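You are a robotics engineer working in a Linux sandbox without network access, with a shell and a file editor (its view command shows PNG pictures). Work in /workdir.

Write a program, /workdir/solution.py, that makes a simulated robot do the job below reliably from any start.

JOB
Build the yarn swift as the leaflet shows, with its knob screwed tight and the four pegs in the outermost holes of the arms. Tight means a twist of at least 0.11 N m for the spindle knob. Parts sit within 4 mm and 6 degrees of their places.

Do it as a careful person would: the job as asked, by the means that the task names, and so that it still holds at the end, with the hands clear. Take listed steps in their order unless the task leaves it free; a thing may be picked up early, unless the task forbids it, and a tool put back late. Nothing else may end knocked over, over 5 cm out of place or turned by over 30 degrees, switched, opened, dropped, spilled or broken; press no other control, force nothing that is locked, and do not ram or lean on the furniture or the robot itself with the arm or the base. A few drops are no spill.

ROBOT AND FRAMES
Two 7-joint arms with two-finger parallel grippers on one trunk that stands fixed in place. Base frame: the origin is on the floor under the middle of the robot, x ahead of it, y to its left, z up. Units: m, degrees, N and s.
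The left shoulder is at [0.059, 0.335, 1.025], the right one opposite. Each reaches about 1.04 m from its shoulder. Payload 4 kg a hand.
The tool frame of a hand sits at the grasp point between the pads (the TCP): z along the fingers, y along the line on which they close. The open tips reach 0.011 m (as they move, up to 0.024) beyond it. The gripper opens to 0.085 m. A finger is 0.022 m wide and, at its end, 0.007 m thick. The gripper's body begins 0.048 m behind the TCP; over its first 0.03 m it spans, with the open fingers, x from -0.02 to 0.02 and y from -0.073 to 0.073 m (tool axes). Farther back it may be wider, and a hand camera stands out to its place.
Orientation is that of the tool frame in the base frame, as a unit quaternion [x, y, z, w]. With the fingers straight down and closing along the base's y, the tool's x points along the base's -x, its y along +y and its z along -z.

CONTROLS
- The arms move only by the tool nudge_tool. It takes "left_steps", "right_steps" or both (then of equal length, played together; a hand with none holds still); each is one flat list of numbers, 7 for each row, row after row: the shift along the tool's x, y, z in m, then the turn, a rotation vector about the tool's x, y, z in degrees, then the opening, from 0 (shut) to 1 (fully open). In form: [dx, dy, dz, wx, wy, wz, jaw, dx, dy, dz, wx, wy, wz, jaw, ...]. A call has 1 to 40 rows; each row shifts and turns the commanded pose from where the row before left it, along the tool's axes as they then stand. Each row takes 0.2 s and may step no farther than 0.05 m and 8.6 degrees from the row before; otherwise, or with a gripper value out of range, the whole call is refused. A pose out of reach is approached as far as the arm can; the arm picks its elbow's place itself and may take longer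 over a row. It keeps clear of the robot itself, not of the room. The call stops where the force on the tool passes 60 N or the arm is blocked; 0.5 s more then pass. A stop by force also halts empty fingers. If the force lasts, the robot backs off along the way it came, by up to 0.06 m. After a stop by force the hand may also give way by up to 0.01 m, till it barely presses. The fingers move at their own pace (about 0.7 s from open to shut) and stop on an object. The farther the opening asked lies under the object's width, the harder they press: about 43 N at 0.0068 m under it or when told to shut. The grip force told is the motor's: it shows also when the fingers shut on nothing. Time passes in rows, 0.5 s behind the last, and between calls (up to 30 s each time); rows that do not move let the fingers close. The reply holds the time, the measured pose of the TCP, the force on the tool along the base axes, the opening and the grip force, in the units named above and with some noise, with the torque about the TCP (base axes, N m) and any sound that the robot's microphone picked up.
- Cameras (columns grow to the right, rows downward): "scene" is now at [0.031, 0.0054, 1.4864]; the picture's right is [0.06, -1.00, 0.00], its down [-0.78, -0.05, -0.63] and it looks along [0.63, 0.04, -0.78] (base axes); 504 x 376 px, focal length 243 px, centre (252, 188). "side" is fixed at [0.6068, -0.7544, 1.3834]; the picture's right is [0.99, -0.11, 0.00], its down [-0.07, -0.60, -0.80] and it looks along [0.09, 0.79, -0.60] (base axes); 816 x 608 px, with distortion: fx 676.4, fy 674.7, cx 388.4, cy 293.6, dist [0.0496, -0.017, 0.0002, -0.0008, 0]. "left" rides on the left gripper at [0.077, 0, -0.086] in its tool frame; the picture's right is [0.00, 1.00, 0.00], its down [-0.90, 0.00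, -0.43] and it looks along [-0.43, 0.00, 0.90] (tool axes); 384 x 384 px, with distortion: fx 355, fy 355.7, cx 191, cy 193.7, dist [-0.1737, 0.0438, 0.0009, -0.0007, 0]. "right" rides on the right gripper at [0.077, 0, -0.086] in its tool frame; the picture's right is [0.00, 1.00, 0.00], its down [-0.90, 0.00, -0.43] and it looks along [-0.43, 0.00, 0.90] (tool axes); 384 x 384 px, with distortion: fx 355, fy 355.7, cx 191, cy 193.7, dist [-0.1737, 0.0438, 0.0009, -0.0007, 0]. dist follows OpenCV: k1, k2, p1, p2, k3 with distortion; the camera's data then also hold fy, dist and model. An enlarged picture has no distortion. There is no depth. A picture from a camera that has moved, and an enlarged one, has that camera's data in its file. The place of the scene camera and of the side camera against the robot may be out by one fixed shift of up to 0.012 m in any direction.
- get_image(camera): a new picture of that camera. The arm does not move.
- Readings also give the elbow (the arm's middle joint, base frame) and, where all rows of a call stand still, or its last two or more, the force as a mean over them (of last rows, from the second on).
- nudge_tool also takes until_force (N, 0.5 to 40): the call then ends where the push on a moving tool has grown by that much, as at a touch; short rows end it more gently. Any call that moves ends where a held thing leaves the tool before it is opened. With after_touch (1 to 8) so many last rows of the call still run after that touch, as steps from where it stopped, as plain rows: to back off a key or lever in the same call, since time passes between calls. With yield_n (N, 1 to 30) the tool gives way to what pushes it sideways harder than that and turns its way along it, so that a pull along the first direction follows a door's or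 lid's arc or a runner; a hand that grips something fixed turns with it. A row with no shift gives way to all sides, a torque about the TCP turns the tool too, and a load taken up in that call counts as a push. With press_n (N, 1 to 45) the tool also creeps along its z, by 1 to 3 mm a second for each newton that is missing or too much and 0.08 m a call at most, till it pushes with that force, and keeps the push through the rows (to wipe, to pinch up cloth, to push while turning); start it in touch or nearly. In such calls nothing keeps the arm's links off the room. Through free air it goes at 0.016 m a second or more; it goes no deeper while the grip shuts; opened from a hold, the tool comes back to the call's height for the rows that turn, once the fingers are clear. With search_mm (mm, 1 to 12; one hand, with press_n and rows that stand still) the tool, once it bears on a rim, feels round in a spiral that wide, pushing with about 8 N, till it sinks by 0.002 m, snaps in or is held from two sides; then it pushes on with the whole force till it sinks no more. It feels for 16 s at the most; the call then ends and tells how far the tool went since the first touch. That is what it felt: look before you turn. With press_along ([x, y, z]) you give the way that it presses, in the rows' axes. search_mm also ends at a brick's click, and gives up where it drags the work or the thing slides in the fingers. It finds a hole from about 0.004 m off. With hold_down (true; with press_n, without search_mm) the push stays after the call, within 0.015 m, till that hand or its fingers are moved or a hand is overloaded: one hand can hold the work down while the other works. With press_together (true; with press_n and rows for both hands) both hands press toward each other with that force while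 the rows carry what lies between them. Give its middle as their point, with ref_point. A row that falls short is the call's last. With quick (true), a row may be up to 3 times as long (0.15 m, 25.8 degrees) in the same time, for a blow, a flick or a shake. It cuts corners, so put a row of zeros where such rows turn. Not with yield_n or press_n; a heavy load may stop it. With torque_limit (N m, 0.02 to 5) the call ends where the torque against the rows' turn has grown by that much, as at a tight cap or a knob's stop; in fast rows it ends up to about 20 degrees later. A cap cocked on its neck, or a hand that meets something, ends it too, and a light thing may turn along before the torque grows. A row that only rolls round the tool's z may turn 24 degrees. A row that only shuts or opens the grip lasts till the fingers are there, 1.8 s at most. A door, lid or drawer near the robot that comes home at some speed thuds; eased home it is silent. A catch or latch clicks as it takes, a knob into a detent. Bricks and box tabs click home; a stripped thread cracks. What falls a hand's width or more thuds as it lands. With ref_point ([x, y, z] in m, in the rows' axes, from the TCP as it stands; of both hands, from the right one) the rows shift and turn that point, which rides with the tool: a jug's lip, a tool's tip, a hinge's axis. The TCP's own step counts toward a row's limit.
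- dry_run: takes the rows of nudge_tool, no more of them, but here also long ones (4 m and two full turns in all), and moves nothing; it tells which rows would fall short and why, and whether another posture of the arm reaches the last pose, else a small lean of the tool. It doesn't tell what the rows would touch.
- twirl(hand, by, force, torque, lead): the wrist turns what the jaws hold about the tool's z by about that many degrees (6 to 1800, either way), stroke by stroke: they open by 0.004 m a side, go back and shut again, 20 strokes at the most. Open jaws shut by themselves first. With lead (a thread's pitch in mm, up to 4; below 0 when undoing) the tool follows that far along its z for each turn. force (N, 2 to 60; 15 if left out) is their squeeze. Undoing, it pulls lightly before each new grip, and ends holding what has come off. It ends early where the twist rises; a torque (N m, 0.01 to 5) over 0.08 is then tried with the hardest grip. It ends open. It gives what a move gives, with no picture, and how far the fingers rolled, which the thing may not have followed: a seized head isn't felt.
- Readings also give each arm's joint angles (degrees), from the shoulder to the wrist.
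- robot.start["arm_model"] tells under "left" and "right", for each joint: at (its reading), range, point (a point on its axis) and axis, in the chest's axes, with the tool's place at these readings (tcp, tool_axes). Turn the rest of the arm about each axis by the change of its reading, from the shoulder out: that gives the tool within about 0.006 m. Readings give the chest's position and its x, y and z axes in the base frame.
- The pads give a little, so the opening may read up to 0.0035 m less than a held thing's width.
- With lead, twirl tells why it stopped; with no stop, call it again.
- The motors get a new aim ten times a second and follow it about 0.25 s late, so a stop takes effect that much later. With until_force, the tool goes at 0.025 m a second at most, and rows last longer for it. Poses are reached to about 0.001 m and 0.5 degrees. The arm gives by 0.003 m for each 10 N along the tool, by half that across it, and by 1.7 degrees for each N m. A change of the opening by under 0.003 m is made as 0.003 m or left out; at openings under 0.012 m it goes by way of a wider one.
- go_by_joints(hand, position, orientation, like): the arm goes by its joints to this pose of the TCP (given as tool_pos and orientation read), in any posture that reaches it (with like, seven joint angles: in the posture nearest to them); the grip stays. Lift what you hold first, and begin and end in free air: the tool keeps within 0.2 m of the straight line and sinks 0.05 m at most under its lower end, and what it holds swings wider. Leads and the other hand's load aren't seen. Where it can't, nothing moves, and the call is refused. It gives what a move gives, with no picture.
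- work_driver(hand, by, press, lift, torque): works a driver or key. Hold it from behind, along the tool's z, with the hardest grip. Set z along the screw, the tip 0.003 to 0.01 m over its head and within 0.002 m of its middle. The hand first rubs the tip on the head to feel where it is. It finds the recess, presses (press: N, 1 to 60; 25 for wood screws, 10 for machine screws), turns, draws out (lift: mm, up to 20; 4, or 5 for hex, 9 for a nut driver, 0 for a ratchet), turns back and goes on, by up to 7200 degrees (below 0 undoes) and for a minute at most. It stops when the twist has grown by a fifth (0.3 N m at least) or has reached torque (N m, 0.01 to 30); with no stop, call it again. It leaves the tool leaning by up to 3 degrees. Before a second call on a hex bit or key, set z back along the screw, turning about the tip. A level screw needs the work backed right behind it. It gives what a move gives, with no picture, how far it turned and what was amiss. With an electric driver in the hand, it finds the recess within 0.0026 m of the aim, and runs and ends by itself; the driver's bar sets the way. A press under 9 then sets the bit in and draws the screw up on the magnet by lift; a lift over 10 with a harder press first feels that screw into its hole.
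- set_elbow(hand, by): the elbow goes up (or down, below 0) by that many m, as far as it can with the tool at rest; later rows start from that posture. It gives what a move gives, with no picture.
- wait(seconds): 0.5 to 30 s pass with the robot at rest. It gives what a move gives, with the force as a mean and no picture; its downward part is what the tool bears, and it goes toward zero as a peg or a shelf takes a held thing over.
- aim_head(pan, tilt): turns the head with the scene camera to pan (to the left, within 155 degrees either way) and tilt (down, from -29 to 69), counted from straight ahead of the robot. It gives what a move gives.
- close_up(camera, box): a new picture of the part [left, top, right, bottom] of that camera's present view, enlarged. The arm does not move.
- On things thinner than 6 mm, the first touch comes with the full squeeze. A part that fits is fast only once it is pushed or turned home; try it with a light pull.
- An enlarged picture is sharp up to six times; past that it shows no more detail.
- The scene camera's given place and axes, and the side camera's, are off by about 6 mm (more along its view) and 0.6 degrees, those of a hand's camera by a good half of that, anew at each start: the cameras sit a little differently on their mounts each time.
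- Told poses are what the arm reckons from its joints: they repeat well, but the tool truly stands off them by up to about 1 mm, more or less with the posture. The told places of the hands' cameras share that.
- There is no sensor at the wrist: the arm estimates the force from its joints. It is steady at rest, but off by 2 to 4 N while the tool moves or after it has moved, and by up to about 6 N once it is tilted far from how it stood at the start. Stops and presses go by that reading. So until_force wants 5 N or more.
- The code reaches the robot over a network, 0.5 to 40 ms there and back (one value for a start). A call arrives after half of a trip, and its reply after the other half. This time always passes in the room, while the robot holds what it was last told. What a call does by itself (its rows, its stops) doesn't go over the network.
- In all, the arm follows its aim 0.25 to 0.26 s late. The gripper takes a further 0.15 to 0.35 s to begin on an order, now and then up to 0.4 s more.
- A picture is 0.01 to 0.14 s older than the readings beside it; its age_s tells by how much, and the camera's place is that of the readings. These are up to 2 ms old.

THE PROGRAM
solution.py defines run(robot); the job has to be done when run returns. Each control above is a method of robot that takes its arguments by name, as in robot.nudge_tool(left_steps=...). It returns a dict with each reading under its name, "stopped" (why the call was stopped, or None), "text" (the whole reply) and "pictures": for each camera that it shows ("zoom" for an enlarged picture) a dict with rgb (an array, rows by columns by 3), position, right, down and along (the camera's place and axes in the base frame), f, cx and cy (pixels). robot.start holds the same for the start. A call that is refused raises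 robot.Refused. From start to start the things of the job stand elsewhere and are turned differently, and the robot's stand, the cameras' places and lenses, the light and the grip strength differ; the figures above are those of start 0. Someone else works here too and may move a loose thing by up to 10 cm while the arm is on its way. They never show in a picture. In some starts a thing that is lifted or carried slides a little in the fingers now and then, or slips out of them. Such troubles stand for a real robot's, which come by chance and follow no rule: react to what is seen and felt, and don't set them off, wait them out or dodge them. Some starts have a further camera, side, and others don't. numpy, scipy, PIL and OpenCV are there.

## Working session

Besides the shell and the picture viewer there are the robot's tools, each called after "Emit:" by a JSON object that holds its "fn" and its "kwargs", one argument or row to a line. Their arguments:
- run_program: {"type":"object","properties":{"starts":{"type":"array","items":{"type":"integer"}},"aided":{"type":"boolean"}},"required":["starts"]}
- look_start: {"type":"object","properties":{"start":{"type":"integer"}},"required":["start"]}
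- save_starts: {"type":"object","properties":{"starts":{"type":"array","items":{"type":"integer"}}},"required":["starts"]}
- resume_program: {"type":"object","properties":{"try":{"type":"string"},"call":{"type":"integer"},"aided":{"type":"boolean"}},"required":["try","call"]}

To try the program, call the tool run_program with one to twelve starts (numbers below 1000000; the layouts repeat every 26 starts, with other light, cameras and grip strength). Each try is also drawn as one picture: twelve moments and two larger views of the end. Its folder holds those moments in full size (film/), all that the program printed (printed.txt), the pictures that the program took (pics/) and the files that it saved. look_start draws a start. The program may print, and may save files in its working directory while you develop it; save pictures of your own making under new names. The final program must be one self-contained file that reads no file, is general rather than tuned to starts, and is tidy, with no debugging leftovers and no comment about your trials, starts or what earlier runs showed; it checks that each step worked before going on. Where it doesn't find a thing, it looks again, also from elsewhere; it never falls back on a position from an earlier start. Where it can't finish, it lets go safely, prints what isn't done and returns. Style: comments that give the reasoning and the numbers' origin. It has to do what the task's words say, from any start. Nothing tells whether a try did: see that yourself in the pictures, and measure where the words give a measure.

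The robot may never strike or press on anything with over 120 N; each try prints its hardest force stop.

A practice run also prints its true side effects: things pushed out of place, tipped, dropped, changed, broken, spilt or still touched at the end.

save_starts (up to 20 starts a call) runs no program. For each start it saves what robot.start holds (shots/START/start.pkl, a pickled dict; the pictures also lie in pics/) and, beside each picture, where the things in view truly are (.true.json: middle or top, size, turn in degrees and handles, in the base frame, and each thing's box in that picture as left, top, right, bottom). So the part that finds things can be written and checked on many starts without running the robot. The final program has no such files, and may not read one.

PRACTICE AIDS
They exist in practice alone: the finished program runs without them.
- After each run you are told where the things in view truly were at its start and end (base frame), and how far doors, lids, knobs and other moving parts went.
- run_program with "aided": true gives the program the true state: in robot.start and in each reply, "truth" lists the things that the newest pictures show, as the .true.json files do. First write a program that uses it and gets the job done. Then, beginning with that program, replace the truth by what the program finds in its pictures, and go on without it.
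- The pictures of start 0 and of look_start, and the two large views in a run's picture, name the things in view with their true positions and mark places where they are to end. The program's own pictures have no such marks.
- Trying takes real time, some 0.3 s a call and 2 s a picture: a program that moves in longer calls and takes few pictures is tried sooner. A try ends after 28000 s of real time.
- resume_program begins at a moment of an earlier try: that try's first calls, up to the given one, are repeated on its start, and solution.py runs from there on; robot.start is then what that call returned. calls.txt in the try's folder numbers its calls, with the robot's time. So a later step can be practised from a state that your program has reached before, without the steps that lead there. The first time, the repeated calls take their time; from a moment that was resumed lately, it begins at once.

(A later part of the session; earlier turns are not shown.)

```bash
cd /workdir && cat src/e_handler.py
```

```text
# --------------------------------------------------------------------------------- handling

# How each kind may be gripped, earlier entries preferred: the lean of the fingers against the part's
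# axis, how far its middle is ahead of the TCP, and how far the fingertips stay over its underside.
# With a lean near 25 the camera looks straight down on the part's hole, and the spindle can rise
# in front of the gripper's body. Bars are held as near to their lap as the crossing bar allows,
# since 0.5 N m turns them between the pads. The lean of -40 takes a part that has fallen over:
# the hand then leans by 50 degrees, which just keeps the wrist off the table.
GRIPS = {FOOT: [((25, 15, 33), (0.055,), (0.008,))],
         CROSS: [((22, 14), (0.043, 0.06), (0.004, 0.012))],
         ARM: [((22, 14), (0.04, 0.055), (0.003, 0.008))],
         SPACER: [((30, 22, 38), (0.006,), (0.012,)), ((-40,), (-0.012,), (0.004,))],
         WASHER: [((30, 20, 12), (0.005,), (-0.003, 0.001)), ((-25,), (-0.005,), (-0.003,))],
         KNOB: [((22, 30, 10, 40), (0.006,), (0.008,)), ((-40,), (-0.012,), (0.003,))],
         PEG: [((22, 28, 34), (0.006,), (0.043,)), ((-40,), (-0.0175,), (0.035, 0.02))]}
# Grips that only serve to bring a part out into the open, or to lay it another way.
MOVING_GRIPS = {FOOT: [((20, 5), (0.09, -0.06), (0.008,))],
                CROSS: [((20, 5), (0.0, -0.05, 0.1, -0.1), (0.004, 0.012))],
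                ARM: [((20, 5), (0.0, -0.05, 0.11, -0.11, 0.145), (0.003, 0.008))],
                SPACER: [((10, 45, -10), (0.003,), (0.012, 0.018)), ((80,), (0.012,), (0.004,))],
                WASHER: [((0, 40), (0.0,), (0.001,))],
                KNOB: [((80, 130), (0.014,), (0.0,)), ((-80, -130), (-0.014,), (0.0,))],
                PEG: [((90, 70, 110, 125), (0.02,), (0.02, 0.045)),
                      ((-90, -70, -110, -125), (-0.02,), (0.02, 0.045))]}
# Grips for turning a built-in arm, between the knob and the outermost peg.
STEERING_GRIPS = [((10, 22, 0), (0.08, -0.08, 0.095, -0.095), (0.003,))]
# Grips for sliding the swift by the end of a foot, between two arms.
SLIDING_GRIPS = [((25, 35, 12), (0.115,), (0.006,))]
STUCK = 0.04    # a part as near as this to its seat has got stuck on its way there


def symmetries(part):
    """A part's pose with its y axis level, in all turns about its own axis that the fingers can use."""
    axis, pose = part.pose.R[:, 2], part.pose
    if isinstance(part.kind, Round):
        pose = Pose(pose.p, turn(bearing(axis + 1e-6 * X) * Z) @ turn(np.degrees(np.arccos(axis[2].clip(-1, 1))) * Y))
    step = 15 if isinstance(part.kind, Round) and part.tilt < 45 else 180
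    return [pose * Pose(0 * Z, turn(angle * Z)) for angle in range(0, 360, step)]


def grips(part, choices):
    """The tool poses at which a part may be gripped, each with its cost."""
    kind = part.kind
    for rank, choice in enumerate(choices):
        for (i, lean), (j, ahead), (k, toe) in itertools.product(*map(enumerate, choice)):
            axes = tool_axes(0, lean)
            height = toe - kind.half[2] - lowest(Pose(0 * Z, axes), finger_boxes(kind.width)[::3])
            grip = Pose(0 * Z, turn(180 * part.flipped * X)) * Pose([-ahead, 0, height], axes)
            for pose in symmetries(part):
                yield 3 * rank + 0.5 * i + 0.5 * j + 1.5 * k, pose * grip


def takings(part, choices, hands, things):
    """Those of them that a hand can reach and has room for, as (cost, hand, tool pose, opening). The wider
    the fingers can open and the more room they leave, the better."""
    width, near = part.kind.width, things[norm(things - part.pose.p) < 0.3]
    floor = min(part.points[:, 2].min(), TABLE + BOARD)
    found = []
    for (cost, tool), hand in itertools.product(grips(part, choices), hands):
        if hand.strain(tool) < np.inf and lowest(tool, gripper_boxes(width)) > floor + 0.0005:
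            rooms = {spare: clearance(tool, gripper_boxes(width, width + spare), near) for spare in (0.02, 0.013, 0.007)}
            costs = [(3 * max(1 - room / 0.008, 0) + 0.6 * narrow, spare)
                     for narrow, (spare, room) in enumerate(rooms.items()) if room > 0.001]
            if costs:
                found.append((cost + hand.strain(tool) + min(costs)[0], hand, tool, width + min(costs)[1]))
    return found


def placings(held, seat):
    """The tool poses that put a held part on its seat."""
    pose = held.pose
    if isinstance(held.kind, Round):    # its y axis is taken to be the line on which the fingers close
        axis = pose.R[:, 2]
        ahead = unit(np.cross(Y, axis))
        pose = Pose(pose.p, np.column_stack([ahead, np.cross(axis, ahead), axis]))
    return [turned * pose.inverse() for turned in symmetries(Part(held.kind, seat))]


def best_placing(hand, held, seat, things):
    """The easiest of them that leaves the hand room to let go, if any. The last 4 mm a part may drop.
    On a peg, the fingers had better close along its seat's y axis, or they hide the arm from the camera."""
    def cost(tool):
        return hand.strain(tool) + 1.5 * (held.kind is PEG) * abs(tool.R[:, 1] @ seat.R[:, 0])

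    gripper = gripper_boxes(held.kind.width, held.kind.width + LET_GO)
    for tool in sorted(placings(held, seat), key=cost):
        over = tool.shifted(0.004 * Z)
        if cost(tool) < np.inf and lowest(over, gripper) > TABLE and clearance(over, gripper, things) > 0.0005:
            return tool
    return None


def approach(hand, seat):
    """The one of them that the hand is turned to."""
    return max(placings(hand.held, seat), key=lambda tool: np.trace(tool.R.T @ hand.aim.R))


class Handler:
    """Finds loose parts, picks them up and puts them down."""

    def __init__(self, robot):
        self.hands = [Hand(robot, 'left'), Hand(robot, 'right')]
        self.table = Table()

    def get_ready(self):
        for hand in self.hands:
            hand.swing(Pose([0.62, hand.side * 0.3, TABLE + 0.26], tool_axes(0, 25)), ELBOW_UP)
        for hand in self.hands:
            for aside in (0, -0.15, 0.1):    # another background helps where the pads don't stand out
                hand.move(hand.home.shifted(aside * hand.side * Y))
                if hand.calibrate():
                    break
        self.survey([(0.64, y) for y in (0.38, 0.12, -0.1, -0.36)])
        self.table.note_rack()

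    def travel(self, hand, goal, goes=12):
        """Up, across and down again, 15 mm clear of everything but no higher: a part that slips out
        should not fall far. Where something is in the way down, the hand stays over it."""
        def clear(tool, margin):
            return (clearance(tool, gripper, things) > margin and lowest(tool, gripper) > TABLE + margin
                    and (not hand.held or clearance(tool * hand.held.pose, load, things) > margin))

        things = self.table.obstacles()
        gripper = gripper_boxes(hand.opening)
        if hand.held:
            kind = hand.held.kind
            load = np.array([[-kind.half - kind.tenon * Z, kind.half]])
        while not clear(goal, 0.008):
            goal = goal.shifted(0.005 * Z)
        for height in max(hand.aim.p[2], goal.p[2]) + np.arange(0, 0.2, 0.01):
            a, b = (Pose([*pose.p[:2], height], pose.R) for pose in (hand.aim, goal))
            count = int(norm(a.p - b.p) / 0.02 + norm(turn_vector(a.R.T @ b.R)) / 8) + 2
            if all(clear(blend(a, b, share), 0.015) for share in np.linspace(0, 1, count)):
                break
        try:
            if not hand.exact:
                hand.move(a)
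                hand.swing(a, hand.joints)
            # A pause at each corner, as the arm follows 0.25 s late. Parts are carried at 0.1 m/s.
            hand.move(a, a, b, b, goal, step=0.02 if hand.held else 0.035)
        except FellShort:    # the arm works its way round a joint's end a little at a time
            if not goes:
                raise
            self.travel(hand, goal, goes - 1)
        # A steep lean can flip the wrist over, which leaves it little room to roll. High up, it is put right.
        if hand.joints[5] < 0 and not hand.held and hand.aim.p[2] > hand.home.p[2] - 0.005:
            hand.swing(hand.aim, ELBOW_UP)

    def make_way(self, hand=None):
        """Gets the other hands out of this one's way."""
        for other in self.hands:
            if other is not hand and norm(other.aim.p - other.home.p) > 0.01:
                self.travel(other, other.home)

    def hand_for(self, spot):
        hand = self.hands[0] if spot[1] > MIDDLE[1] + 0.07 else self.hands[1]
        self.make_way(hand)
        return hand

    def overlook(self, spot):
        """Looks straight down on a spot from 0.4 m, which takes in 0.24 m all round."""
        hand = self.hand_for(spot)
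        self.travel(hand, Pose([np.clip(spot[0] - 0.034, 0.55, 0.68), spot[1], TABLE + 0.29], hand.home.R))
        hand.grip(WIDEST)
        return hand, hand.look()

    def survey(self, spots, sought=None):
        for spot in spots:
            hand, view = self.overlook(spot)
            self.table.take_stock(view, hand.look, sought)
            hand.white = view.white

    def locate(self, kind, flipped, choice):
        """A loose part of the given kind, freshly seen from above. Near ones come first, so that the
        hand, which leans back, has nothing behind it."""
        def known(trust):
            parts = sorted((part for part in self.table.loose if part.kind is kind and part.trust > trust
                            and part.flipped == flipped), key=lambda part: part.pose.p[0])
            return parts and parts[choice % len(parts)]

        for x, ys in ((0, ()), (0.66, (0.36, 0.12, -0.1, -0.33)), (0.58, (-0.5, -0.22, 0.02, 0.25, 0.52))):
            self.survey([(x, y) for y in ys], kind)
            if part := known(0.5) or known(0):
                # A bar's notch shows best from a little to its side.
                side = part.pose.R[:, 1] * np.sign((MIDDLE - 0.1 * X - part.pose.p) @ part.pose.R[:, 1])
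                self.survey([part.pose.p + 0.09 * side * isinstance(kind, Bar)], kind)
            if part := known(0.5):
                return part
        if self.table.arms:    # it may have rolled under one
            self.turn_arms(45)
        raise Trouble('it is nowhere to be seen')

    def plan(self, part, seat, takings, things):
        """The best of the takings after which the part can be put on its seat: the hand, its poses for taking
        and for placing the part, and its opening."""
        near, options = things[norm(things - seat.p) < 0.3], []
        for cost, hand, tool, opening in takings:
            if place := best_placing(hand, Part(part.kind, tool.inverse() * part.pose), seat, near):
                options.append((cost + hand.strain(place), hand, tool, place, opening))
        for _, hand, tool, place, opening in sorted(options, key=lambda option: option[0])[:30]:
            self.make_way(hand)
            if hand.can_reach(tool.shifted(0.08 * Z), tool, tool.shifted(0.08 * Z),
                              place.shifted(0.04 * Z), place):
                return hand, tool, place, opening
        return None

    def descend(self, hand, tool):
        """Lowers the empty fingers to a pose. What they meet counts as in the way from then on; if that
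        is at the very end, as on the edge of a board, they may still get at the part."""
        if hand.feel(tool):
            return
        self.table.felt += [Part(UNSEEN, hand.pose * Pose([0, s * (hand.opening + UNSEEN.width) / 2,
                                                           reach(hand.opening)])) for s in (1, -1)]
        if hand.pose.p[2] - tool.p[2] > BOARD:
            raise Trouble('the fingers met something on their way down')
        hand.rise(0.001)

    def straddle(self, part, seat, choices, things=None):
        """Brings open fingers round a part. Returns the hand, the part as last seen and the hand's pose at
        the seat, or None if no grip fits among the things.

        Someone may move the part while the hand is on its way. So it is looked at from the side, from
        just above, and once more between the open fingers, and has to be found in the same place.
        """
        def look():
            view = hand.look(part.points)
            view.screens = screens
            return view

        def look_again(*earlier):
            view = look()
            found = refit([view, *earlier], part, [0.003, 0.003, 0.005]) if earlier else part
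            again = fit_part([view], found, [0.002, 0.002, 0.0005], 0.5)
            if again.trust < 0.5 or norm(again.pose.p - found.pose.p) > 0.003:
                raise Trouble('it is no longer where it was')
            return found.levelled()

        def above(by):
            """Straight over the grip, with the fingertips that far over the part."""
            return tool.shifted((part.points[:, 2].max() + by - lowest(tool, finger_boxes(0.03))) * Z)

        things = self.table.obstacles(but=[part]) if things is None else things
        screens = [other for other in self.table.built if other.pose.p[2] > part.pose.p[2] + 0.005]
        if not (plan := self.plan(part, seat, takings(part, choices, self.hands, things), things)):
            return None
        hand, tool, *_ = plan
        side = unit(tool.R[:, 1] * (X + Y))
        self.travel(hand, above(0.04).shifted(0.04 * side * np.sign((hand.shoulder - tool.p) @ side)))
        first = look()
        self.travel(hand, above(0.02))
        found = look_again(first)
        if part in self.table.loose:
            part.pose = found.pose
        part = found
        if not (plan := self.plan(part, seat, takings(part, choices, [hand], things), things)):
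            return None
        _, tool, place, opening = plan
        hand.grip(opening)
        self.travel(hand, above(0.02))
        self.descend(hand, tool)
        look_again()
        return hand, part, place

    def pick(self, part, seat, choices):
        """Takes a loose part and carries it over its seat. Returns the hand, or None if no grip fits."""
        if not (ready := self.straddle(part, seat, choices)):
            return None
        hand, found, place = ready
        hand.clamp(part.kind)
        self.table.loose.remove(part)
        held = hand.pose.inverse() * found.pose
        hand.held = Part(part.kind, held.shifted(-held.p[1] * Y))    # the pads have centred it
        if norm(part.pose.p - seat.p) < STUCK:
            hand.back_out()
        hand.rise(0.04)
        hand.check_hold()
        self.travel(hand, place.shifted(0.03 * Z))
        return hand

    def put_down(self, hand, seat):
        """Sets the part that a hand holds over its seat on the table, and lets go."""
        hand.check_hold(insist=False)
        tool = approach(hand, seat)
        hand.move(tool.shifted(0.015 * Z))
        hand.feel(tool.shifted(-0.001 * Z), step=0.003)
        part = Part(hand.held.kind, hand.pose * hand.held.pose).levelled()
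        self.table.loose.append(part)
        hand.let_go(part.kind)
        return part

    def free_seats(self, part):
        """Poses in the open, 60 mm apart, where a part can rest with room for the fingers. Near ones and
        the handier ways of lying come first."""
        kind, upright = part.kind, turn(180 * part.flipped * X)
        lying = [turn(yaw * Z) @ turn(-90 * Y) for yaw in (0, 45, -45, 90, -90)]    # the top toward the robot
        rests = {PEG: [*lying, upright], KNOB: [upright, *lying], SPACER: [upright, *lying],
                 WASHER: [upright]}.get(kind, [upright, turn(90 * Z) @ upright])
        seats = []
        for rank, axes in enumerate(rests):
            body = kind.body @ axes.T
            corner = abs(body).max(0) * (X + Y) + [0.015, 0.015, 0]
            spots = self.table.free_spots(lattice(-corner, corner, 0.01), 0.1, but=[part])
            while len(spots):
                seats.append((norm(spots[0] - part.pose.p) + 0.04 * rank,
                              Pose(spots[0] - body[:, 2].min() * Z, axes)))
                spots = spots[norm(spots - spots[0]) > 0.06]
        return [seat for _, seat in sorted(seats, key=lambda option: option[0])]

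    def stopover(self, part, seat):
        """A free seat that some grip can take a part to, and from which it can go on to its own."""
        kind, things = part.kind, self.table.obstacles(but=[part])
        if here := takings(part, GRIPS[kind] + MOVING_GRIPS[kind], self.hands, things):
            for aside in self.free_seats(part):
                moved = Part(kind, aside)
                if (self.plan(part, aside, here, things)
                        and self.plan(moved, seat, takings(moved, GRIPS[kind], self.hands, things), things)):
                    return aside
        return None

    def fetch(self, part, seat):
        """Brings a part over its seat, by way of a free spot if no one grip will do."""
        kind = part.kind
        for _ in range(4):
            if hand := self.pick(part, seat, GRIPS[kind]):
                return hand
            if not (aside := self.stopover(part, seat)):
                self.make_room(part)
                raise Trouble('the fingers had no room to grip it')
            if hand := self.pick(part, aside, GRIPS[kind] + MOVING_GRIPS[kind]):
                part = self.put_down(hand, aside)
        raise Trouble('it cannot be brought to its place')

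    def turn_arms(self, angle):
        """Turns the swift's arms, which spin freely, by up to a right angle. Once there are pegs, it leads one
        of those round, since a finger that meets an arm can jolt them out. The handle that passes nearest
        to the robot comes first."""
        table, hub = self.table, self.table.built[0].pose.p
        pegs = sorted((part for part in table.built if part.kind is PEG),
                      key=lambda peg: peg.pose.turned(turn(angle / 2 * Z), hub).p[0])
        for handle in pegs or sorted(table.arms, key=lambda arm: abs(wrap(arm.yaw + angle / 2, 180))):
            end = handle.pose.turned(turn(angle * Z), hub)
            ready = (self.straddle(handle, end, GRIPS[PEG][:1], table.obstacles(but=table.built)) if pegs
                     else self.straddle(handle, handle.pose, STEERING_GRIPS))
            if ready:
                hand, found, place = ready
                hand.clamp(handle.kind)
                twist = turn_vector(place.R @ hand.aim.R.T)[2] if pegs else angle
                centre = hub if pegs else found.pose.p
                way = []
                for share in np.linspace(0, 1, int(abs(angle) / 1.5) + 2):
                    shift = found.pose.turned(turn(share * angle * Z), centre).p - found.pose.p
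                    way.append(hand.aim.turned(turn(share * twist * Z), found.pose.p).shifted(shift))
                table.move_swift(0 * Z, angle, LOWER_ARM)
                hand.move(*way)
                hand.let_go(handle.kind)
                return
        raise Trouble('the fingers have no room to turn the arms')

    def slide_swift(self, shift):
        """Slides the swift over the table by the end of a foot, with the arms standing between the feet."""
        table = self.table
        if table.arms and abs(skew := wrap(table.skew, 90)) > 10:
            self.turn_arms(-skew)
        passing = [table.obstacles(but=table.built) - share * shift for share in (0.5, 1)]
        for foot in table.feet:
            things = np.vstack([table.obstacles(but=[foot]), *passing])
            if ready := self.straddle(foot, foot.pose, SLIDING_GRIPS, things):
                hand = ready[0]
                hand.clamp(FOOT, FOOT.width - 0.002)    # the lightest grip
                table.move_swift(shift)
                hand.move(hand.aim.shifted(shift), step=0.004)
                hand.let_go(FOOT)
                return
        raise Trouble('the fingers have no room to slide the swift')

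    def make_room(self, part):
        """Turns the swift's arms away from over a part; if they are away, slides its feet away as well."""
        if arms := self.table.arms:
            way, gap = part.pose.p - arms[0].pose.p, 180 / len(arms)
            angle = wrap(bearing(way) + gap / 2 - arms[0].yaw, gap)
            if norm(way[:2]) < SWEEP + 0.06 and abs(angle) > 8:
                self.turn_arms(angle)
                return
        if self.table.built and norm(shift := self.table.better_site(part)) > 0.01:
            self.slide_swift(shift)

    def free_hands(self):
        """After trouble: what a hand still holds goes to a free spot, and the hands go up."""
        for hand in self.hands:
            if hand.held:
                things = self.table.obstacles()
                for seat in self.free_seats(Part(hand.held.kind, hand.pose * hand.held.pose)):
                    place = best_placing(hand, hand.held, seat, things)
                    if place and hand.can_reach(hand.aim.shifted(0.08 * Z), place.shifted(0.08 * Z), place):
                        self.travel(hand, place.shifted(0.03 * Z))
                        self.put_down(hand, seat)
                        break
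                else:
                    raise Trouble('there is no room to put it down')
            elif hand.jaw * WIDEST < hand.opening - 0.001:    # it is squeezing something
                hand.grip(hand.opening + LET_GO)
            if hand.aim.p[2] < TABLE + 0.2:
                self.travel(hand, Pose([*hand.aim.p[:2], TABLE + 0.2], hand.aim.R))
```

```bash
cd /workdir && cat src/f_builder.py
```

```text
# --------------------------------------------------------------------------------- building

# What goes on the spindle, as the leaflet shows it: the kind, whether its notch looks down, its turn
# against the spindle foot, and the height of its middle over the foot's middle. The knob's is that
# at which its thread begins to take.
STACK = [(CROSS, True, 90, 0.0), (SPACER, False, 0, 0.027), (WASHER, False, 0, 0.045),
         (ARM, False, 45, 0.057), (ARM, True, 135, 0.057), (WASHER, False, 0, 0.069),
         (KNOB, False, 0, 0.092)]
KNOB_HOME = 0.084    # the knob's height once it bears on the washer
TWIST = 0.16    # N m: well over the 0.11 asked for, and well under the 0.3 that turns the feet on the table
OUTERMOST = 0.155    # from an arm's middle to its last hole
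# Where to aim, round the measured place, till a part goes in. Its chamfers guide it from 1.2 mm off.
AIMS = sorted(lattice([-0.003, -0.003, 0], [0.003, 0.003, 0], 0.0015), key=norm)[:13]


class Builder(Handler):
    """Puts the parts together."""

    def sight_target(self, hand, seat, target, point):
        """Holds the part level over its seat, and measures the target (the spindle's tip, or an arm by
        the hole at the given point) from two sides. Returns the target and the views of the hold."""
        kind = hand.held.kind
        tool = approach(hand, Pose([*seat.p[:2], point[2] + kind.half[2] + kind.tenon + 0.018], seat.R))
        side = unit(tool.R[:, 1] * (X + Y))
        # A bar hides the target unless it is held aside, a turned part unless it is drawn back.
        back, aside = (0, 0.036) if isinstance(kind, Bar) else (0.035, 0.022)
        views, holds = [], []
        for way in (1, -1):
            self.travel(hand, tool.shifted(way * aside * side - back * unit(tool.R[:, 2] * (X + Y))))
            views.append(hand.look(point, 0.012 if target.kind is Tip else 0.035))
            holds.append(hand.check_hold(*holds))
        found = fit_part(views, target, [0.003, 0.003, 0.001], [0.05, 0.5, 1], target.pose.R, point)
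        if found.trust < 0.5:    # a brush of the fingers spins the arms by a few degrees
            found = fit_part(views, target, [0.004, 0.008, 0.001], [0.05, 0.5, 3], target.pose.R, point)
        if found.trust < 0.5:
            raise Trouble('the swift is no longer where it was')
        return found, holds

    def line_up(self, hand, seat, mouth):
        """Holds the part level, its nose 4 mm over the point mouth. Returns the hand's pose with the nose
        at that point. Under a notch, the hole starts halfway up."""
        held = hand.held
        nose = 0 * Z if seat.R[2, 2] < 0 else -(held.kind.half[2] + held.kind.tenon) * Z
        if isinstance(held.kind, Bar):
            axes = approach(hand, seat).R
        else:
            axes = between((hand.pose * held.pose).R[:, 2], Z) @ hand.pose.R
        over = (0.004 + held.kind.half[2] * (seat.R[2, 2] < 0)) * Z
        hand.move(Pose(mouth + over - axes @ held.pose.outer(nose), axes))
        aim = Pose(mouth - hand.pose.R @ held.pose.outer(nose), hand.aim.R)    # as the hand has truly turned
        hand.move(aim.shifted(over))
        return aim

    def thread(self, hand, seat, tip):
        """Lowers the held part over the spindle's tip by 7 mm."""
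        for offset in AIMS:
            aim = self.line_up(hand, seat, tip + offset)
            level = (aim * hand.held.pose).p[2]
            hand.feel(aim.shifted(-0.007 * Z), step=0.002)
            hand.check_hold(insist=False)
            if (hand.pose * hand.held.pose).p[2] < level - 0.003:
                return
            hand.back_out()
        raise Trouble('it does not go over the spindle')

    def sink(self, hand, height):
        """Lowers the held part till its middle is at the given height, and lets go. Half laps have only
        0.3 mm of play, less than the arm's steps: they catch at the corners and again halfway down."""
        def left():
            return (hand.pose * hand.held.pose).p[2] - height

        hand.feel(Pose([*hand.aim.p[:2], hand.pose.p[2] - left()], hand.aim.R), step=0.003)
        for _ in range(5):
            hand.check_hold(insist=False)    # on its seat, a part hardly stands out from its like
            if left() < 0.0025:
                hand.let_go(hand.held.kind)
                return
            hand.search()
        hand.back_out()
        raise Trouble('it does not go down to its seat')

    def plug(self, hand, arm, mouth):
        """Lowers the held peg into an arm's hole, and lets go.

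        Under a peg that misses, the arm rocks by up to 4 degrees with no force to speak of, and throws out
        its other pegs if it then snaps back. So the camera watches the arm while the peg goes down in stages.
        A peg that falls even the last 5 mm can bounce out: it is let go only once its shoulder bears.
        """
        def watch(earlier):
            for points in ([mouth, (mouth + arm.pose.p) / 2], None):
                found = fit_part([hand.look(points, 0.025)], earlier, [0.0007, 0.0007, 0.0003],
                                 [0.05, 2, 0.7], earlier.pose.R)
                if found.trust > 0.5:
                    break
            return found

        def give(depth):
            """How far the hole gives way as the peg goes to a depth, to about 0.4 mm; infinite if unknown."""
            if hand.feel(aim.shifted(-depth * Z), step=0.002) and (now := watch(rest)).trust > 0.5:
                return rest.pose.outer(hole)[2] - now.pose.outer(hole)[2]
            return np.inf

        hole = arm.pose.inner(mouth)
        for offset in AIMS:
            aim = self.line_up(hand, Pose(mouth), mouth + offset)
            if (rest := watch(arm)).trust < 0.5:
                raise Trouble('the arm is not where it was')
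            if all(give(depth) < 0.0025 for depth in (0.003, 0.007, 0.011)):
                for beyond in (0.0015, 0.0035, 0.0055):
                    if (rocked := give(PEG.tenon + beyond)) > 0.001:
                        break
                if 0.001 < rocked < np.inf:
                    hand.move(hand.aim.shifted((rocked - 0.0004) * Z), step=0.001)
                hand.let_go(PEG)
                return
            hand.back_out()
            hand.check_hold(insist=False)
        raise Trouble('it does not go into its hole')

    def inspect(self, part):
        """Measures a part of the swift from two sides, with the camera 0.19 m over the swift's top.
        It may have stuck further up or askew. A fit where the part's colour is missing gets no trust."""
        hand = self.hand_for(part.pose.p)
        top = max(other.points[:, 2].max() for other in [part] + self.table.built[:1])
        for lean in (25, 33, 41, 49):    # straight down if the hand reaches that far
            axes = tool_axes(0, lean)
            place = Pose([*part.pose.p[:2], top] - axes @ hand.mount.outer(0.19 * Z), axes)
            if hand.strain(place.shifted(0.02 * X)) < np.inf:
                break
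        views = []
        for way in (1, -1):
            self.travel(hand, place.shifted(way * 0.025 * Y))
            views.append(hand.look(part.points))
        found = refit(views, part)
        whole = hand.look()
        whole.white = hand.white
        if found.trust < 0.6:
            stuck = [refit(views, Part(part.kind, part.pose.shifted(0.012 * Z)), [0.003, 0.003, 0.01])]
            if isinstance(part.kind, Round):
                base = part.pose.outer(-part.kind.half[2] * Z)
                for way in spokes(8):
                    askew = Part(part.kind, part.pose.turned(turn(16 * way), base).shifted(0.005 * Z))
                    stuck.append(fit_part(views + [whole], askew, [0.003, 0.003, 0.004], 5, pivot=base))
            best = max(stuck, key=lambda other: other.trust)
            found = best if best.trust > found.trust + 0.15 else found
        found.trust *= whole.coloured(found) > 0.4
        return found

    def confirm(self, kind, seat):
        """Whether a part of this kind is on the seat. If it is there but not home, it counts as loose.

        A part that is level and at its height has to be on the spindle or in its hole, which fix its
        place to a millimetre. If it is seen up to 10 mm aside, it is the swift that has slid or spun.
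        """
        table, expected = self.table, Part(kind, seat)
        table.fixtures.append(expected)
        try:
            found = self.inspect(expected)
        finally:
            table.fixtures.remove(expected)
        if found.trust < 0.45:
            return False
        table.loose = [other for other in table.loose if norm((other.pose.p - found.pose.p)[:2]) > 0.02]
        off = found.pose.p - seat.p
        if norm(off[:2]) > 0.01 or abs(off[2]) > 0.004 or found.tilt > 6:
            table.loose.append(found.levelled())
            return False
        table.built.append(expected)
        if kind is PEG:
            table.spin_arms(seat.p, found.pose.p)
        else:
            angle = wrap(found.yaw - expected.yaw, 180) if isinstance(kind, Bar) else 0
            table.move_swift(off * (X + Y), angle, LOWER_ARM if kind is ARM else 0)
        return True

    def install(self, kind, seat, put, attempt):
        """Fetches a part, has put(hand) take it to the pose that seat() gives, and checks it there."""
        if attempt and self.confirm(kind, seat()):    # even a part that slipped out may have found its place
            return
        stuck = [part for part in self.table.loose
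                 if part.kind is kind and part.trust > 0.45 and norm(part.pose.p - seat().p) < STUCK]
        part = stuck[0] if stuck else self.locate(kind, seat().R[2, 2] < 0, attempt // 2)
        put(self.fetch(part, seat()))
        if not self.confirm(kind, seat()):
            raise Trouble('it is not on its seat')

    def follow_swift(self):
        """Finds the swift anew from above, in case it has been pushed or its arms have spun."""
        def merit(angle):
            """How well the colours bear out a spin. Of two that look alike, the smaller is the likelier."""
            spun = [Part(part.kind, part.pose.turned(turn(angle * Z), foot.pose.p))
                    for part in table.built if part.kind in (ARM, PEG)]
            return sum(map(view.coloured, spun)) - abs(angle) / 300

        table = self.table
        if not table.built:
            return
        foot = table.built[0]
        _, view = self.overlook(foot.pose.p)
        for centre, yaw in patches(view, FOOT.colour, TABLE + np.array([0.25, 1]) * FOOT.height,
                                   FOOT.length, FOOT.width, range(0, 180, 2)):
            guess = Pose(centre + foot.pose.p[2] * Z, turn((foot.yaw + wrap(yaw - foot.yaw, 90)) * Z))
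            if norm(guess.p - foot.pose.p) < 0.11:
                found = refit([view], Part(FOOT, guess), 0.005)
                table.move_swift((found.pose.p - foot.pose.p) * (X + Y), wrap(found.yaw - foot.yaw, 90))
                break
        if arms := table.arms:
            table.move_swift(0 * Z, max(range(-180, 180, 3), key=merit), LOWER_ARM)
            table.move_swift(0 * Z, wrap(refit([view], arms[-1]).yaw - arms[-1].yaw, 90), LOWER_ARM)

    def set_foot(self, attempt):
        """Moves the spindle foot to where the whole swift has room, lying across the robot's front."""
        foot = self.locate(FOOT, False, attempt)
        bar = lattice([-0.135, -0.025, 0], [0.135, 0.025, 0], 0.01)
        spots = self.table.free_spots(np.vstack([bar, bar[:, [1, 0, 2]]]), SWEEP, but=[foot])
        if not len(spots):
            raise Trouble('there is no room on the table')
        seat = Pose(spots[0] + FOOT.half[2] * Z, turn(90 * Z))
        self.put_down(self.fetch(foot, seat), seat)
        if not self.confirm(FOOT, seat):
            raise Trouble('it is not where it was put')

    def stack(self, kind, flipped, angle, height, attempt):
        """Puts one part on the spindle."""
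        foot, last = self.table.built[0], self.table.built[-1]

        def seat():
            # A bar with its notch down has to lie square to the bar before it, however that one lies.
            yaw = last.yaw + 90 if flipped else foot.yaw + angle
            return Pose(foot.pose.p + height * Z, turn(yaw * Z) @ turn(180 * flipped * X))

        def put(hand):
            expected = foot.pose.p + SPINDLE * Z
            tip, views = self.sight_target(hand, seat(), Part(Tip, Pose(expected)), expected)
            self.table.move_swift((tip.pose.p - expected) * (X + Y))
            if flipped:
                self.table.move_swift(0 * Z, wrap(refit(views, last, 0.001).yaw - last.yaw, 180), -1)
            self.thread(hand, seat(), foot.pose.p + SPINDLE * Z)
            # The fingertips stand out 3 mm under a washer, so that slides the last of the way.
            self.sink(hand, seat().p[2] + (0.004 if kind is WASHER else 0.0005))

        self.install(kind, seat, put, attempt)

    def tighten(self, _):
        """Turns the knob down its 1.25 mm thread, a good six turns, until it is tight. The fingers stand
        upright for this, with their tips 8 mm over the knob's underside."""
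        foot, knob = self.table.built[0], self.table.built[TOP]
        knob.pose = Pose(self.inspect(knob).pose.p)
        if not (ready := self.straddle(knob, knob.pose, [((0,), (0.0,), (0.008,))])):
            self.slide_swift(self.table.better_site())
            raise Trouble('it was out of reach')
        hand = ready[0]
        hand.clamp(KNOB)
        for _ in range(5):
            hand.twirl(by=900, force=15, torque=TWIST, lead=1.25)
            if hand.stopped:
                break
        tight = 'torque asked for' in (hand.stopped or '')
        hand.let_go(KNOB)
        knob.pose = Pose(foot.pose.p + KNOB_HOME * Z)
        found = self.inspect(knob)
        if not tight or found.trust < 0.45 or abs(found.pose.p[2] - knob.pose.p[2]) > 0.003:
            raise Trouble('it is not yet tight')

    def square_arms(self):
        """Turns the arms back to where the leaflet shows them, halfway between the feet."""
        for _ in range(4):
            self.follow_swift()
            if abs(self.table.skew) < 2.5:
                return
            self.turn_arms(-self.table.skew)
        raise Trouble('the arms are not halfway between the feet')

    def holes(self):
        return itertools.product(self.table.arms, (1, -1))

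    def way_round(self, arm, end):
        """How far the arms have to turn to bring a hole to the far corner on the side of the pegs' rack.
        There a peg is carried only a short way, and neither over the swift nor near the table's edge."""
        foot = self.table.built[0]
        side = 1 if any(rack.pose.p[1] > foot.pose.p[1] for rack in self.table.fixtures) else -1
        angle = wrap(foot.yaw, 90) + 45 * side - bearing(peg_seat(arm, end).p - foot.pose.p)
        return wrap(angle + 135 * side, 360) - 135 * side    # filled holes go off along the far side

    def set_peg(self, arm, end, attempt):
        """Puts a peg into the outermost hole at one end of an arm."""
        def put(hand):
            mouth = peg_seat(arm, end).p - PEG.half[2] * Z
            found, _ = self.sight_target(hand, Pose(mouth), arm, mouth)
            hole = found.pose.outer(arm.pose.inner(mouth))
            self.table.spin_arms(mouth, hole)
            self.plug(hand, found, hole)

        if not attempt:    # after trouble, the arms stay as they suit the search for the peg
            for _ in range(4):
                if abs(angle := self.way_round(arm, end)) > 10:
                    self.turn_arms(np.clip(angle, -95, 95))
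                    self.follow_swift()
        self.install(PEG, lambda: peg_seat(arm, end), put, attempt)

    def empty_holes(self, _):
        """Squares the arms and looks at every peg that has been put in. Returns the holes that lack one."""
        self.square_arms()
        empty = []
        for hole in self.holes():
            seat = peg_seat(*hole)
            others = [part for part in self.table.built if norm(part.pose.p - seat.p) > 0.02]
            filled, self.table.built = len(others) < len(self.table.built), others
            if not (filled and self.confirm(PEG, seat)):
                empty.append(hole)
        return empty

    def persist(self, name, step):
        """Tries a step till it works. After trouble, it first looks where that happened, and at the swift."""
        self.table.felt = []
        for attempt in range(12):
            try:
                if attempt:
                    spots = [hand.pose.p for hand in self.hands if hand.pose.p[2] < TABLE + 0.25]
                    self.free_hands()
                    self.survey(spots)
                    self.follow_swift()
                return step(attempt)
            except Trouble as trouble:
                print(f'{name}: {trouble}')
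        raise Trouble(name)

    def set_pegs(self):
        for _ in range(4):
            if not (empty := self.persist('last look', self.empty_holes)):
                return
            while empty:
                empty.remove(hole := min(empty, key=lambda hole: abs(self.way_round(*hole))))
                self.persist('peg', functools.partial(self.set_peg, *hole))
        raise Trouble('pegs')

    def build(self):
        self.persist('first look', lambda _: self.get_ready())
        self.persist(FOOT.name, self.set_foot)
        for layer in STACK:
            self.persist(layer[0].name, functools.partial(self.stack, *layer))
        self.persist('tightening', self.tighten)
        self.set_pegs()


def peg_seat(arm, end):
    """Where a peg belongs, with its y axis along the arm."""
    middle = arm.pose.outer(end * OUTERMOST * X) + (ARM.half[2] + PEG.half[2]) * Z
    return Pose(middle, turn((arm.yaw + 90) * Z))


def run(robot):
    builder = Builder(robot)
    try:
        builder.build()
        print('The swift is built.')
    except Trouble as step:
        missing = [f'{count} x {kind.name}' for kind in KIT if (count := builder.table.wanted(kind))]
        print(f'Gave up at: {step}. Not built in: {", ".join(missing) or "nothing"}.')
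    for _ in range(3):
        try:
            builder.free_hands()
            builder.make_way()
            return
        except Trouble as trouble:
            print(f'leaving: {trouble}')
```

```bash
cd /workdir && cat dev/u1.py dev/u6.py dev/v6.py dev/dbg.py dev/drop.py dev/rnd.py dev/cfg.py dev/ed.py; ls; ls tries 2>/dev/null | tail -40
```

```text
import sys; sys.path.insert(0,'/workdir/dev')
from sol import *
import pickle
np.set_printoptions(precision=2,suppress=True,linewidth=170)
def load(d): return pickle.load(open(f'/workdir/runs/{d}/log.pkl','rb'))
def view_at(log,c,mount=None):
    n,kw,r=log[c]; h=kw['camera']; p=dict(r['pictures']['zoom']); p['rgb']=cv2.imdecode(p['rgb'],1)
    k=c
    while h+'_tool_pos' not in log[k][2]: k-=1
    q=log[k][2]; pose=Pose(q[h+'_tool_pos'],Rotation.from_quat(q[h+'_orientation']).as_matrix())
    return View(p,pose,mount or CAMERA,q[h+'_opening'])
if __name__=='__main__':
    log=load('020_start0')
    print(log[0][2]['arm_model']['left']['range'], log[0][2]['arm_model']['right']['range'])
    # pad/finger brightness across full pictures
    for d in('020_start0','020_start6'):
        log=load(d); out=[]
        for c,(n,kw,r) in enumerate(log):
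            if n=='close_up' and kw['box']==[0,0,384,384] and kw['camera']=='right':
                v=view_at(log,c); v.mask(None); r_,g,b=np.log(v.rgb+4).transpose(2,0,1); t=np.dstack([g,r_-g,b-g])
                out.append((c,round(float(v.camera.p[2]),2),np.median(t[v.free&(g>np.median(g[v.free]))],0)))
        for o in out[::3]: print(*o,end=' | ')
        print()
    log=load('020_start0'); print([l for l in open('/workdir/runs/020_start0/detail.txt') if 'mount' in l])
def truth(log,c,name):
    t=log[c][2]['truth']; t=t['things'] if isinstance(t,dict) else t
    return [(x['centre'],x['yaw'],x['tilt']) for x in t if name in x['name']]
from u1 import *
import time
class Fake:
    Refused=ValueError
    def __init__(s,st): s.start=st
    def dry_run(s,**k): return {'text':'every row is in reach'}
KINDS={k.name:k for k in (*KIT,RACK,UNSEEN)}
def state(run,i):
    log=load(run); b=Builder(Fake(log[0][2])); st=pickle.load(open(f'/workdir/runs/{run}/states.pkl','rb'))[i][2]
    for n,ps in st['lists'].items(): setattr(b.table,n,[Part(KINDS[k],Pose(p,R),t) for k,p,R,t in ps])
    b.table.bare=st['bare']; return b
def desc(t): return (t[1].name,round(float(bearing(np.cross(Z,t[2].R[:,1])))),round(float(np.degrees(np.arcsin(t[2].R[2,0])))),round(t[3],3))
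if __name__=='__main__':
    b=state('027_start18',3); T=b.table
    print([(p.kind.name,p.pose.p*1000,p.tilt) for p in T.loose],T.skew)
    for p in T.loose:
        t=time.process_time(); print(T.better_site(p)*1000,time.process_time()-t)
    p=T.loose[0]; sh=T.better_site(p); T.move_swift(0*Z,-T.skew,LOWER_ARM)
    passing=[T.obstacles(but=T.built)-s*sh for s in(.5,1)]
    for f in T.feet: print([desc(t) for t in takings(f,SLIDING_GRIPS,b.hands,np.vstack([T.obstacles([f]),*passing]))])
    T.move_swift(sh)
    for a in range(0,90,15):
        print(a,[len(takings(p,GRIPS[PEG]+MOVING_GRIPS[PEG],b.hands,T.obstacles([p]))) for p in T.loose],T.better_site(p)*1000); T.move_swift(0*Z,15,LOWER_ARM)
from u6 import *
def setup(run,i,kind,p,tilt,yaw):
    b=state(run,i); T=b.table
    old=[q for q in T.loose if q.kind is kind]; T.loose.remove(min(old,key=lambda q:norm(q.pose.p-p)))
    part=Part(kind,Pose(p,turn(yaw*Z)@turn(tilt*Y))); T.loose.append(part); return b,part
if __name__=='__main__':
    b,part=setup('037_start2',3,SPACER,[.772,-.081,.757],90,-35); T=b.table; th=T.obstacles([part])
    seat=Pose(T.built[0].pose.p+.027*Z)
    print([desc(t) for t in takings(part,GRIPS[SPACER]+MOVING_GRIPS[SPACER],b.hands,th)], b.stopover(part,seat))
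    b,part=setup('037_start1',4,WASHER,[.734,-.337,.761],55,175); T=b.table; th=T.obstacles([part])
    for c,tool in grips(part,GRIPS[WASHER]+MOVING_GRIPS[WASHER]): print(desc((0,b.hands[1],tool,0))[1:3],round(b.hands[1].strain(tool),1),round(lowest(tool,gripper_boxes(.032)),3),round(clearance(tool,gripper_boxes(.032,.039),th),3),end=' | ')


# ---- development only
import pickle as _pk, time as _time, traceback as _tb, os as _os
np.set_printoptions(precision=2,suppress=True,linewidth=170)
REPLAY=None; UPTO=0; STOP_AT_TROUBLE=False
class Logger:
    def __init__(s,robot,old=None,upto=0):
        s.robot=robot; s.Refused=getattr(robot,'Refused',ValueError); s.old=old; s.upto=upto
        s.start=old[0][2] if old else robot.start; s.log=[('start',{},s.start)]; s.truth=[]; s.clock=0; s.last=s.start
    def __getattr__(s,name):
        def call(**kw):
            n=len(s.log)
            if s.old and n<=s.upto:
                if n>=len(s.old): raise SystemExit('log ended')
                if s.old[n][0]!=name:
                    if name=='dry_run': return {'text':'every row is in reach'}
                    while s.old[n][0]=='dry_run': s.log.append(s.old[n]); n+=1
                    if s.old[n][0]!=name: raise SystemExit(f'replay differs at {n}: {name} for {s.old[n][0]}')
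                packed=s.old[n][2]; r=dict(packed)
                if r.get('pictures'): r['pictures']={k:dict(v,rgb=cv2.imdecode(v['rgb'],1)) for k,v in r['pictures'].items()}
            else:
                r=getattr(s.robot,name)(**kw); packed=dict(r)
                if r.get('pictures'): packed['pictures']={k:dict(v,rgb=cv2.imencode('.png',v['rgb'])[1]) for k,v in r['pictures'].items()}
            s.log.append((name,kw,packed)); s.clock=r.get('clock',s.clock)
            if 'left_force' in r: s.last=r
            if r.get('pictures') and 'truth' in r: t=r['truth']; s.truth=t['things'] if isinstance(t,dict) else t
            if r.get('stopped'): say('   stop:',r['stopped'][:70])
            if name=='dry_run' and 'every row' not in r['text']: say('   dry:',r['text'][:110])
            for k in r:
                if 'sound' in k or 'heard' in k: say('   SOUND',r[k]); _print(f'[{len(s.log)-1}] sound',r[k])
            return r
        return call
LG=None; DETAIL=[]
def say(*a):
    t=' '.join(str(x) for x in a); DETAIL.append(f'[{len(LG.log)-1} {LG.clock:.0f}s] {t}')
    if ECHO: _print(DETAIL[-1])
ECHO=False; _print=print
def print(*a):
    say('##',*a)
    if not ECHO: _print(f'[{len(LG.log)-1}]',*a)
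_NAMES={FOOT:'spindle foot',CROSS:'cross foot',ARM:'swift arm',SPACER:'spindle spacer',WASHER:'nylon washer',KNOB:'spindle knob',PEG:'yarn peg',Tip:'spindle foot'}
def versus(part,pose=None):
    pose=pose or part.pose; k=part.kind; ts=[t for t in LG.truth if t['name']==_NAMES[k]]; o=f"{getattr(k,'name','tip')} {np.round(pose.p*1000,1)} tilt {Part(k,pose).tilt:.1f} q {part.trust:.2f}"
    if isinstance(k,Bar): o+=f' yaw {Part(k,pose).yaw:.1f}'
    if ts:
        off=Z*{FOOT:-.037,PEG:.00725,Tip:.049}.get(k,0); t=min(ts,key=lambda t:norm(t['centre']+off-pose.p))
        o+=f" | err {np.round((pose.p-t['centre']-off)*1000,1)} tilt {t['tilt']}"+(f" yaw {t['yaw']}" if isinstance(k,Bar) else '')
    return o
def after(cls,name,fn):
    f=getattr(cls,name)
    def g(*a,**k):
        r=f(*a,**k); fn(r,*a,**k); return r
    setattr(cls,name,g)
after(Hand,'check_hold',lambda r,h,*e,**k:say('  hold',versus(h.held,h.pose*h.held.pose),'in hand',h.held.pose.p*1000))
after(Hand,'feel',lambda r,h,g,**k:say('  feel',r,(h.pose.p-g.p.round(3))*1000,'F',LG.last[h.name+'_force']))
after(Hand,'calibrate',lambda r,h:say('  mount',r,(h.mount.p-CAMERA.p)*1000))
after(Hand,'twirl',lambda r,h,**k:say('  twirl',LG.last.get('fingers rolled'),h.pose.p*1000,h.opening))
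after(Builder,'inspect',lambda r,*a:say('  inspect',versus(r)))
after(Builder,'sight_target',lambda r,*a:say('  target',versus(r[0])))
after(Builder,'plan',lambda r,b,p,*a:(r or p.trust<1 and not a[1]) and say('  plan',versus(p),r and (r[0].name,round(float(bearing(np.cross(Z,r[1].R[:,1])))),round(float(np.degrees(np.arcsin(r[1].R[2,0])))),round(r[3],3),'->',round(float(bearing(np.cross(Z,r[2].R[:,1])))),round(float(np.degrees(np.arcsin(r[2].R[2,0])))))))
after(Builder,'put_down',lambda r,*a,**k:say('  put down',versus(r)))
after(Builder,'confirm',lambda r,b,k,s:say('== confirm',k.name,r))
after(Hand,'search',lambda r,h:say('  search',LG.last.get('the '+h.name+' tool went since the first touch')))
after(Builder,'follow_swift',lambda r,b:say('  swift',*[versus(p) for p in b.table.built if p.kind in(FOOT,ARM) and not p.flipped]))
after(Table,'take_stock',lambda r,b,*s:say('  stock',' '.join(f"{p.kind.name[:3]}{'v'*int(p.flipped)}{p.pose.p[0]*1000:.0f},{p.pose.p[1]*1000:.0f}"+(f"/{p.tilt:.0f}" if p.tilt>1 else '')+(f"({p.trust:.2f})" if p.trust<.75 else '') for p in b.loose)))
_run=run
def run(robot):
    global LG
    LG=Logger(robot,_pk.load(open(REPLAY,'rb')) if REPLAY else None,UPTO)
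    try: _run(LG)
    except Exception: _print(_tb.format_exc()[-400:])
    finally:
        if robot is not None:
            _pk.dump(LG.log,open('log.pkl','wb')); open('detail.txt','w').write('\n'.join(DETAIL)+'\n')
        _print('calls',len(LG.log),'clock',LG.clock,'cpu %.0f'%_time.process_time())
# snapshots of the state at each step, for resuming
_KINDS={k.name:k for k in (*KIT,RACK,UNSEEN)}; STATES=[]; RESUME=None
def _freeze(b):
    f=lambda ps:[(p.kind.name,p.pose.p,p.pose.R,p.trust) for p in ps]
    return dict(lists={n:f(getattr(b.table,n)) for n in('loose','built','fixtures')},bare=b.table.bare.copy(),hands=[(h.mount.p,h.mount.R,h.white,h.jaw) for h in b.hands])
_persist=Builder.persist; _count=[0]
def persist(b,name,step):
    k=_count[0]; _count[0]+=1
    if RESUME:
        run_,first=RESUME[:2]
        if k==0:
            st=_pk.load(open(f'/workdir/runs/{run_}/states.pkl','rb'))[RESUME[-1]][2]; b._st=st
            for h,(p,R,w,j) in zip(b.hands,st['hands']): h.mount,h.white,h.jaw=Pose(p,R),w,j
            for n,ps in st['lists'].items(): setattr(b.table,n,[Part(_KINDS[k_],Pose(p,R),t) for k_,p,R,t in ps])
            b.table.bare=st['bare']
        if k<first: return None
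    c=len(LG.log)-1
    while LG.log[c][0] in('close_up','dry_run'): c-=1
    STATES.append((name,c,_freeze(b))); say('>>>> step',k,name,'resume at',c)
    if LG.robot is not None: _pk.dump(STATES,open('states.pkl','wb'))
    return _persist(b,name,step)
Builder.persist=persist
_Linit=Logger.__init__
def _init(s,robot,old=None,upto=0):
    _Linit(s,robot,old,upto)
    if RESUME and not old:
        st=dict(_pk.load(open(f'/workdir/runs/{RESUME[0]}/log.pkl','rb'))[0][2]); st.update({k:v for k,v in robot.start.items() if k!='pictures'})
        s.start=s.last=st; s.log=[('start',{},st)]
Logger.__init__=_init
after(Builder,'turn_arms',lambda r,b,a:say('  turned arms',round(a,1)))
_fp=fit_part
def fit_part(views,part,shift,tilt,*a,**k):
    r=_fp(views,part,shift,tilt,*a,**k)
    if part.kind is ARM and np.ndim(tilt) and list(tilt)==[0.05,2,0.7]: say('  rocked %.1f mm q %.2f'%(155*(r.pose.R[2,0]-part.pose.R[2,0]),r.trust))
    return r

def _lined(r,b,h,seat,mouth):
    k=h.held.kind
    if k is PEG:
        h.look(mouth); ts=[t for t in LG.truth if t['name']=='yarn peg']; ar=[t for t in LG.truth if t['name']=='swift arm']
        if ts and ar:
            t=min(ts,key=lambda t:norm(t['centre']-(h.pose*h.held.pose).p))
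            holes=[np.array(a['centre'])+.155*heading(a['yaw']+q) for a in ar for q in(0,90,180,270)]
            ho=min(holes,key=lambda q:norm(q-mouth)); say('  lined: true peg - hole',(t['centre']-ho-.054*Z)*1000,'tilt',t['tilt'],'| mouth err',(mouth-ho-.009*Z)*1000)
after(Builder,'line_up',_lined)
after(Builder,'slide_swift',lambda r,b,a:say('  slid swift',a*1000))
_lg=Hand.let_go
def let_go(h,kind):
    if kind is PEG and h.held:
        h.look(h.pose.p); ts=[t for t in LG.truth if t['name']=='yarn peg']
        if ts: t=min(ts,key=lambda t:norm(t['centre']-h.pose.p)); say('  release at',t['centre'],t['tilt'])
    return _lg(h,kind)
Hand.let_go=let_go
# development only: drops parts on purpose while they are carried
DROP={}; SEED=0; LAST_STEP=99; _rng=None; _armed=[None]
_pick=Builder.pick
def pick(b,part,seat,choices):
    global _rng
    _rng=_rng or np.random.default_rng(SEED)
    plan=DROP.get(part.kind.name,[])
    _armed[0]=plan[0] if plan else None
    try: return _pick(b,part,seat,choices)
    finally: _armed[0]=None
Builder.pick=pick
_move=Hand.move
def move(h,*way,step=0.035,**o):
    if h.held and len(way)==5 and _armed[0] is not None:
        share=_armed[0]; DROP[h.held.kind.name].pop(0); _armed[0]=None
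        if share>0:
            rows=h.rows(way,step,7); k=max(1,int(share*len(rows)))
            rows=[(r[:6]+[0.0 if i<k else (h.held.kind.width+.008)/WIDEST],a) for i,(r,a) in enumerate(rows[:k+3])]
            for f in range(0,len(rows),40): h.call('nudge_tool',**h.steps(rows[f:f+40]))
            print('DROPPED at',rows[min(k,len(rows)-1)][1].p); h.exact=False
            h.read(h.call('nudge_tool',**h.steps([([0]*7,None)])))
            return
    return _move(h,*way,step=step,**o)
Hand.move=move
_persist2=Builder.persist
def persist(b,name,step):
    if _count[0]>LAST_STEP: raise Trouble('end of test')
    return _persist2(b,name,step)
Builder.persist=persist
_fetch=Builder.fetch
def fetch(b,part,seat):
    if part.tilt>8 or (part.kind is not PEG and part.pose.p[2]<0): print('  fetch',versus(part),'yaw %.0f'%bearing(part.pose.R[:,2]))
    return _fetch(b,part,seat)
Builder.fetch=fetch
# development only: which parts are dropped, by start
_run3=run
def run(robot):
    global DROP,SEED
    SEED=int(abs(robot.start['right_tool_pos'][0]*1e4+robot.start['left_tool_pos'][1]*1e5))%100000; g=np.random.default_rng(SEED)
    DROP={k:[float(g.uniform(.05,.95)) if x else 0 for x in v] for k,v in PLANS[SEED%len(PLANS)].items()}
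    _print('drops',{k:np.round(v,2).tolist() for k,v in DROP.items()}); _run3(robot)
PLANS=[{'spacer':[1],'peg':[0,1]},{'washer':[1],'peg':[1]},{'knob':[1],'peg':[0,0,0,1]},{'washer':[0,1],'peg':[0,0,1]}]
def sub(f,a,b):
    s=open(f).read(); assert s.count(a)==1,(f,a,s.count(a)); open(f,'w').write(s.replace(a,b))
def span(f,a,b,new):
    s=open(f).read(); assert s.count(a)==1,(f,a,s.count(a)); i=s.index(a); j=s.index(b,i+1) if b else len(s); open(f,'w').write(s[:i]+new+s[j:])
A,B,C,D,E,F=['/workdir/src/'+n for n in ('a_parts.py','b_vision.py','c_hand.py','d_table.py','e_handler.py','f_builder.py')]
dev
pics
runs
shots
solution.py
src
start0
tab.py
```

```bash
cd /workdir && ls runs | tail -30; cd dev && python3 v6.py; ls ../runs/037_start2
```

```text
029_start18
030_start18
031_start18
032_start13
032_start14
032_start25
032_start6
033_start10
033_start12
033_start16
033_start17
033_start19
033_start20
033_start22
033_start23
033_start24
033_start3
033_start4
033_start7
034_start23
035_start23
036_start23
037_start0
037_start1
037_start13
037_start2
037_start25
037_start5
037_start8
037_start9
[] None
(175, -25) inf 0.751 0.0 | (-5, 85) 0.1 0.712 0.0 | (175, -25) inf 0.753 0.0 | (-5, 85) 0.1 0.714 0.0 | (175, -35) inf 0.751 0.0 | (-5, 75) 0.1 0.731 0.0 | (175, -35) inf 0.753 0.0 | (-5, 75) 0.1 0.733 0.0 | (175, -43) inf 0.752 0.0 | (-5, 67) 0.1 0.747 0.0 | (175, -43) inf 0.754 0.0 | (-5, 67) 0.1 0.749 0.0 | (175, -80) inf 0.683 0.0 | (-5, 30) 0.1 0.751 0.0 | (175, -55) inf 0.734 0.0 | (-5, 55) 0.1 0.751 0.0 | (175, -15) inf 0.749 0.0 | (-5, 85) 0.1 0.683 0.0 | calls.txt
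detail.txt
film
film.png
log.pkl
pics
printed.txt
solution.py
states.pkl
```

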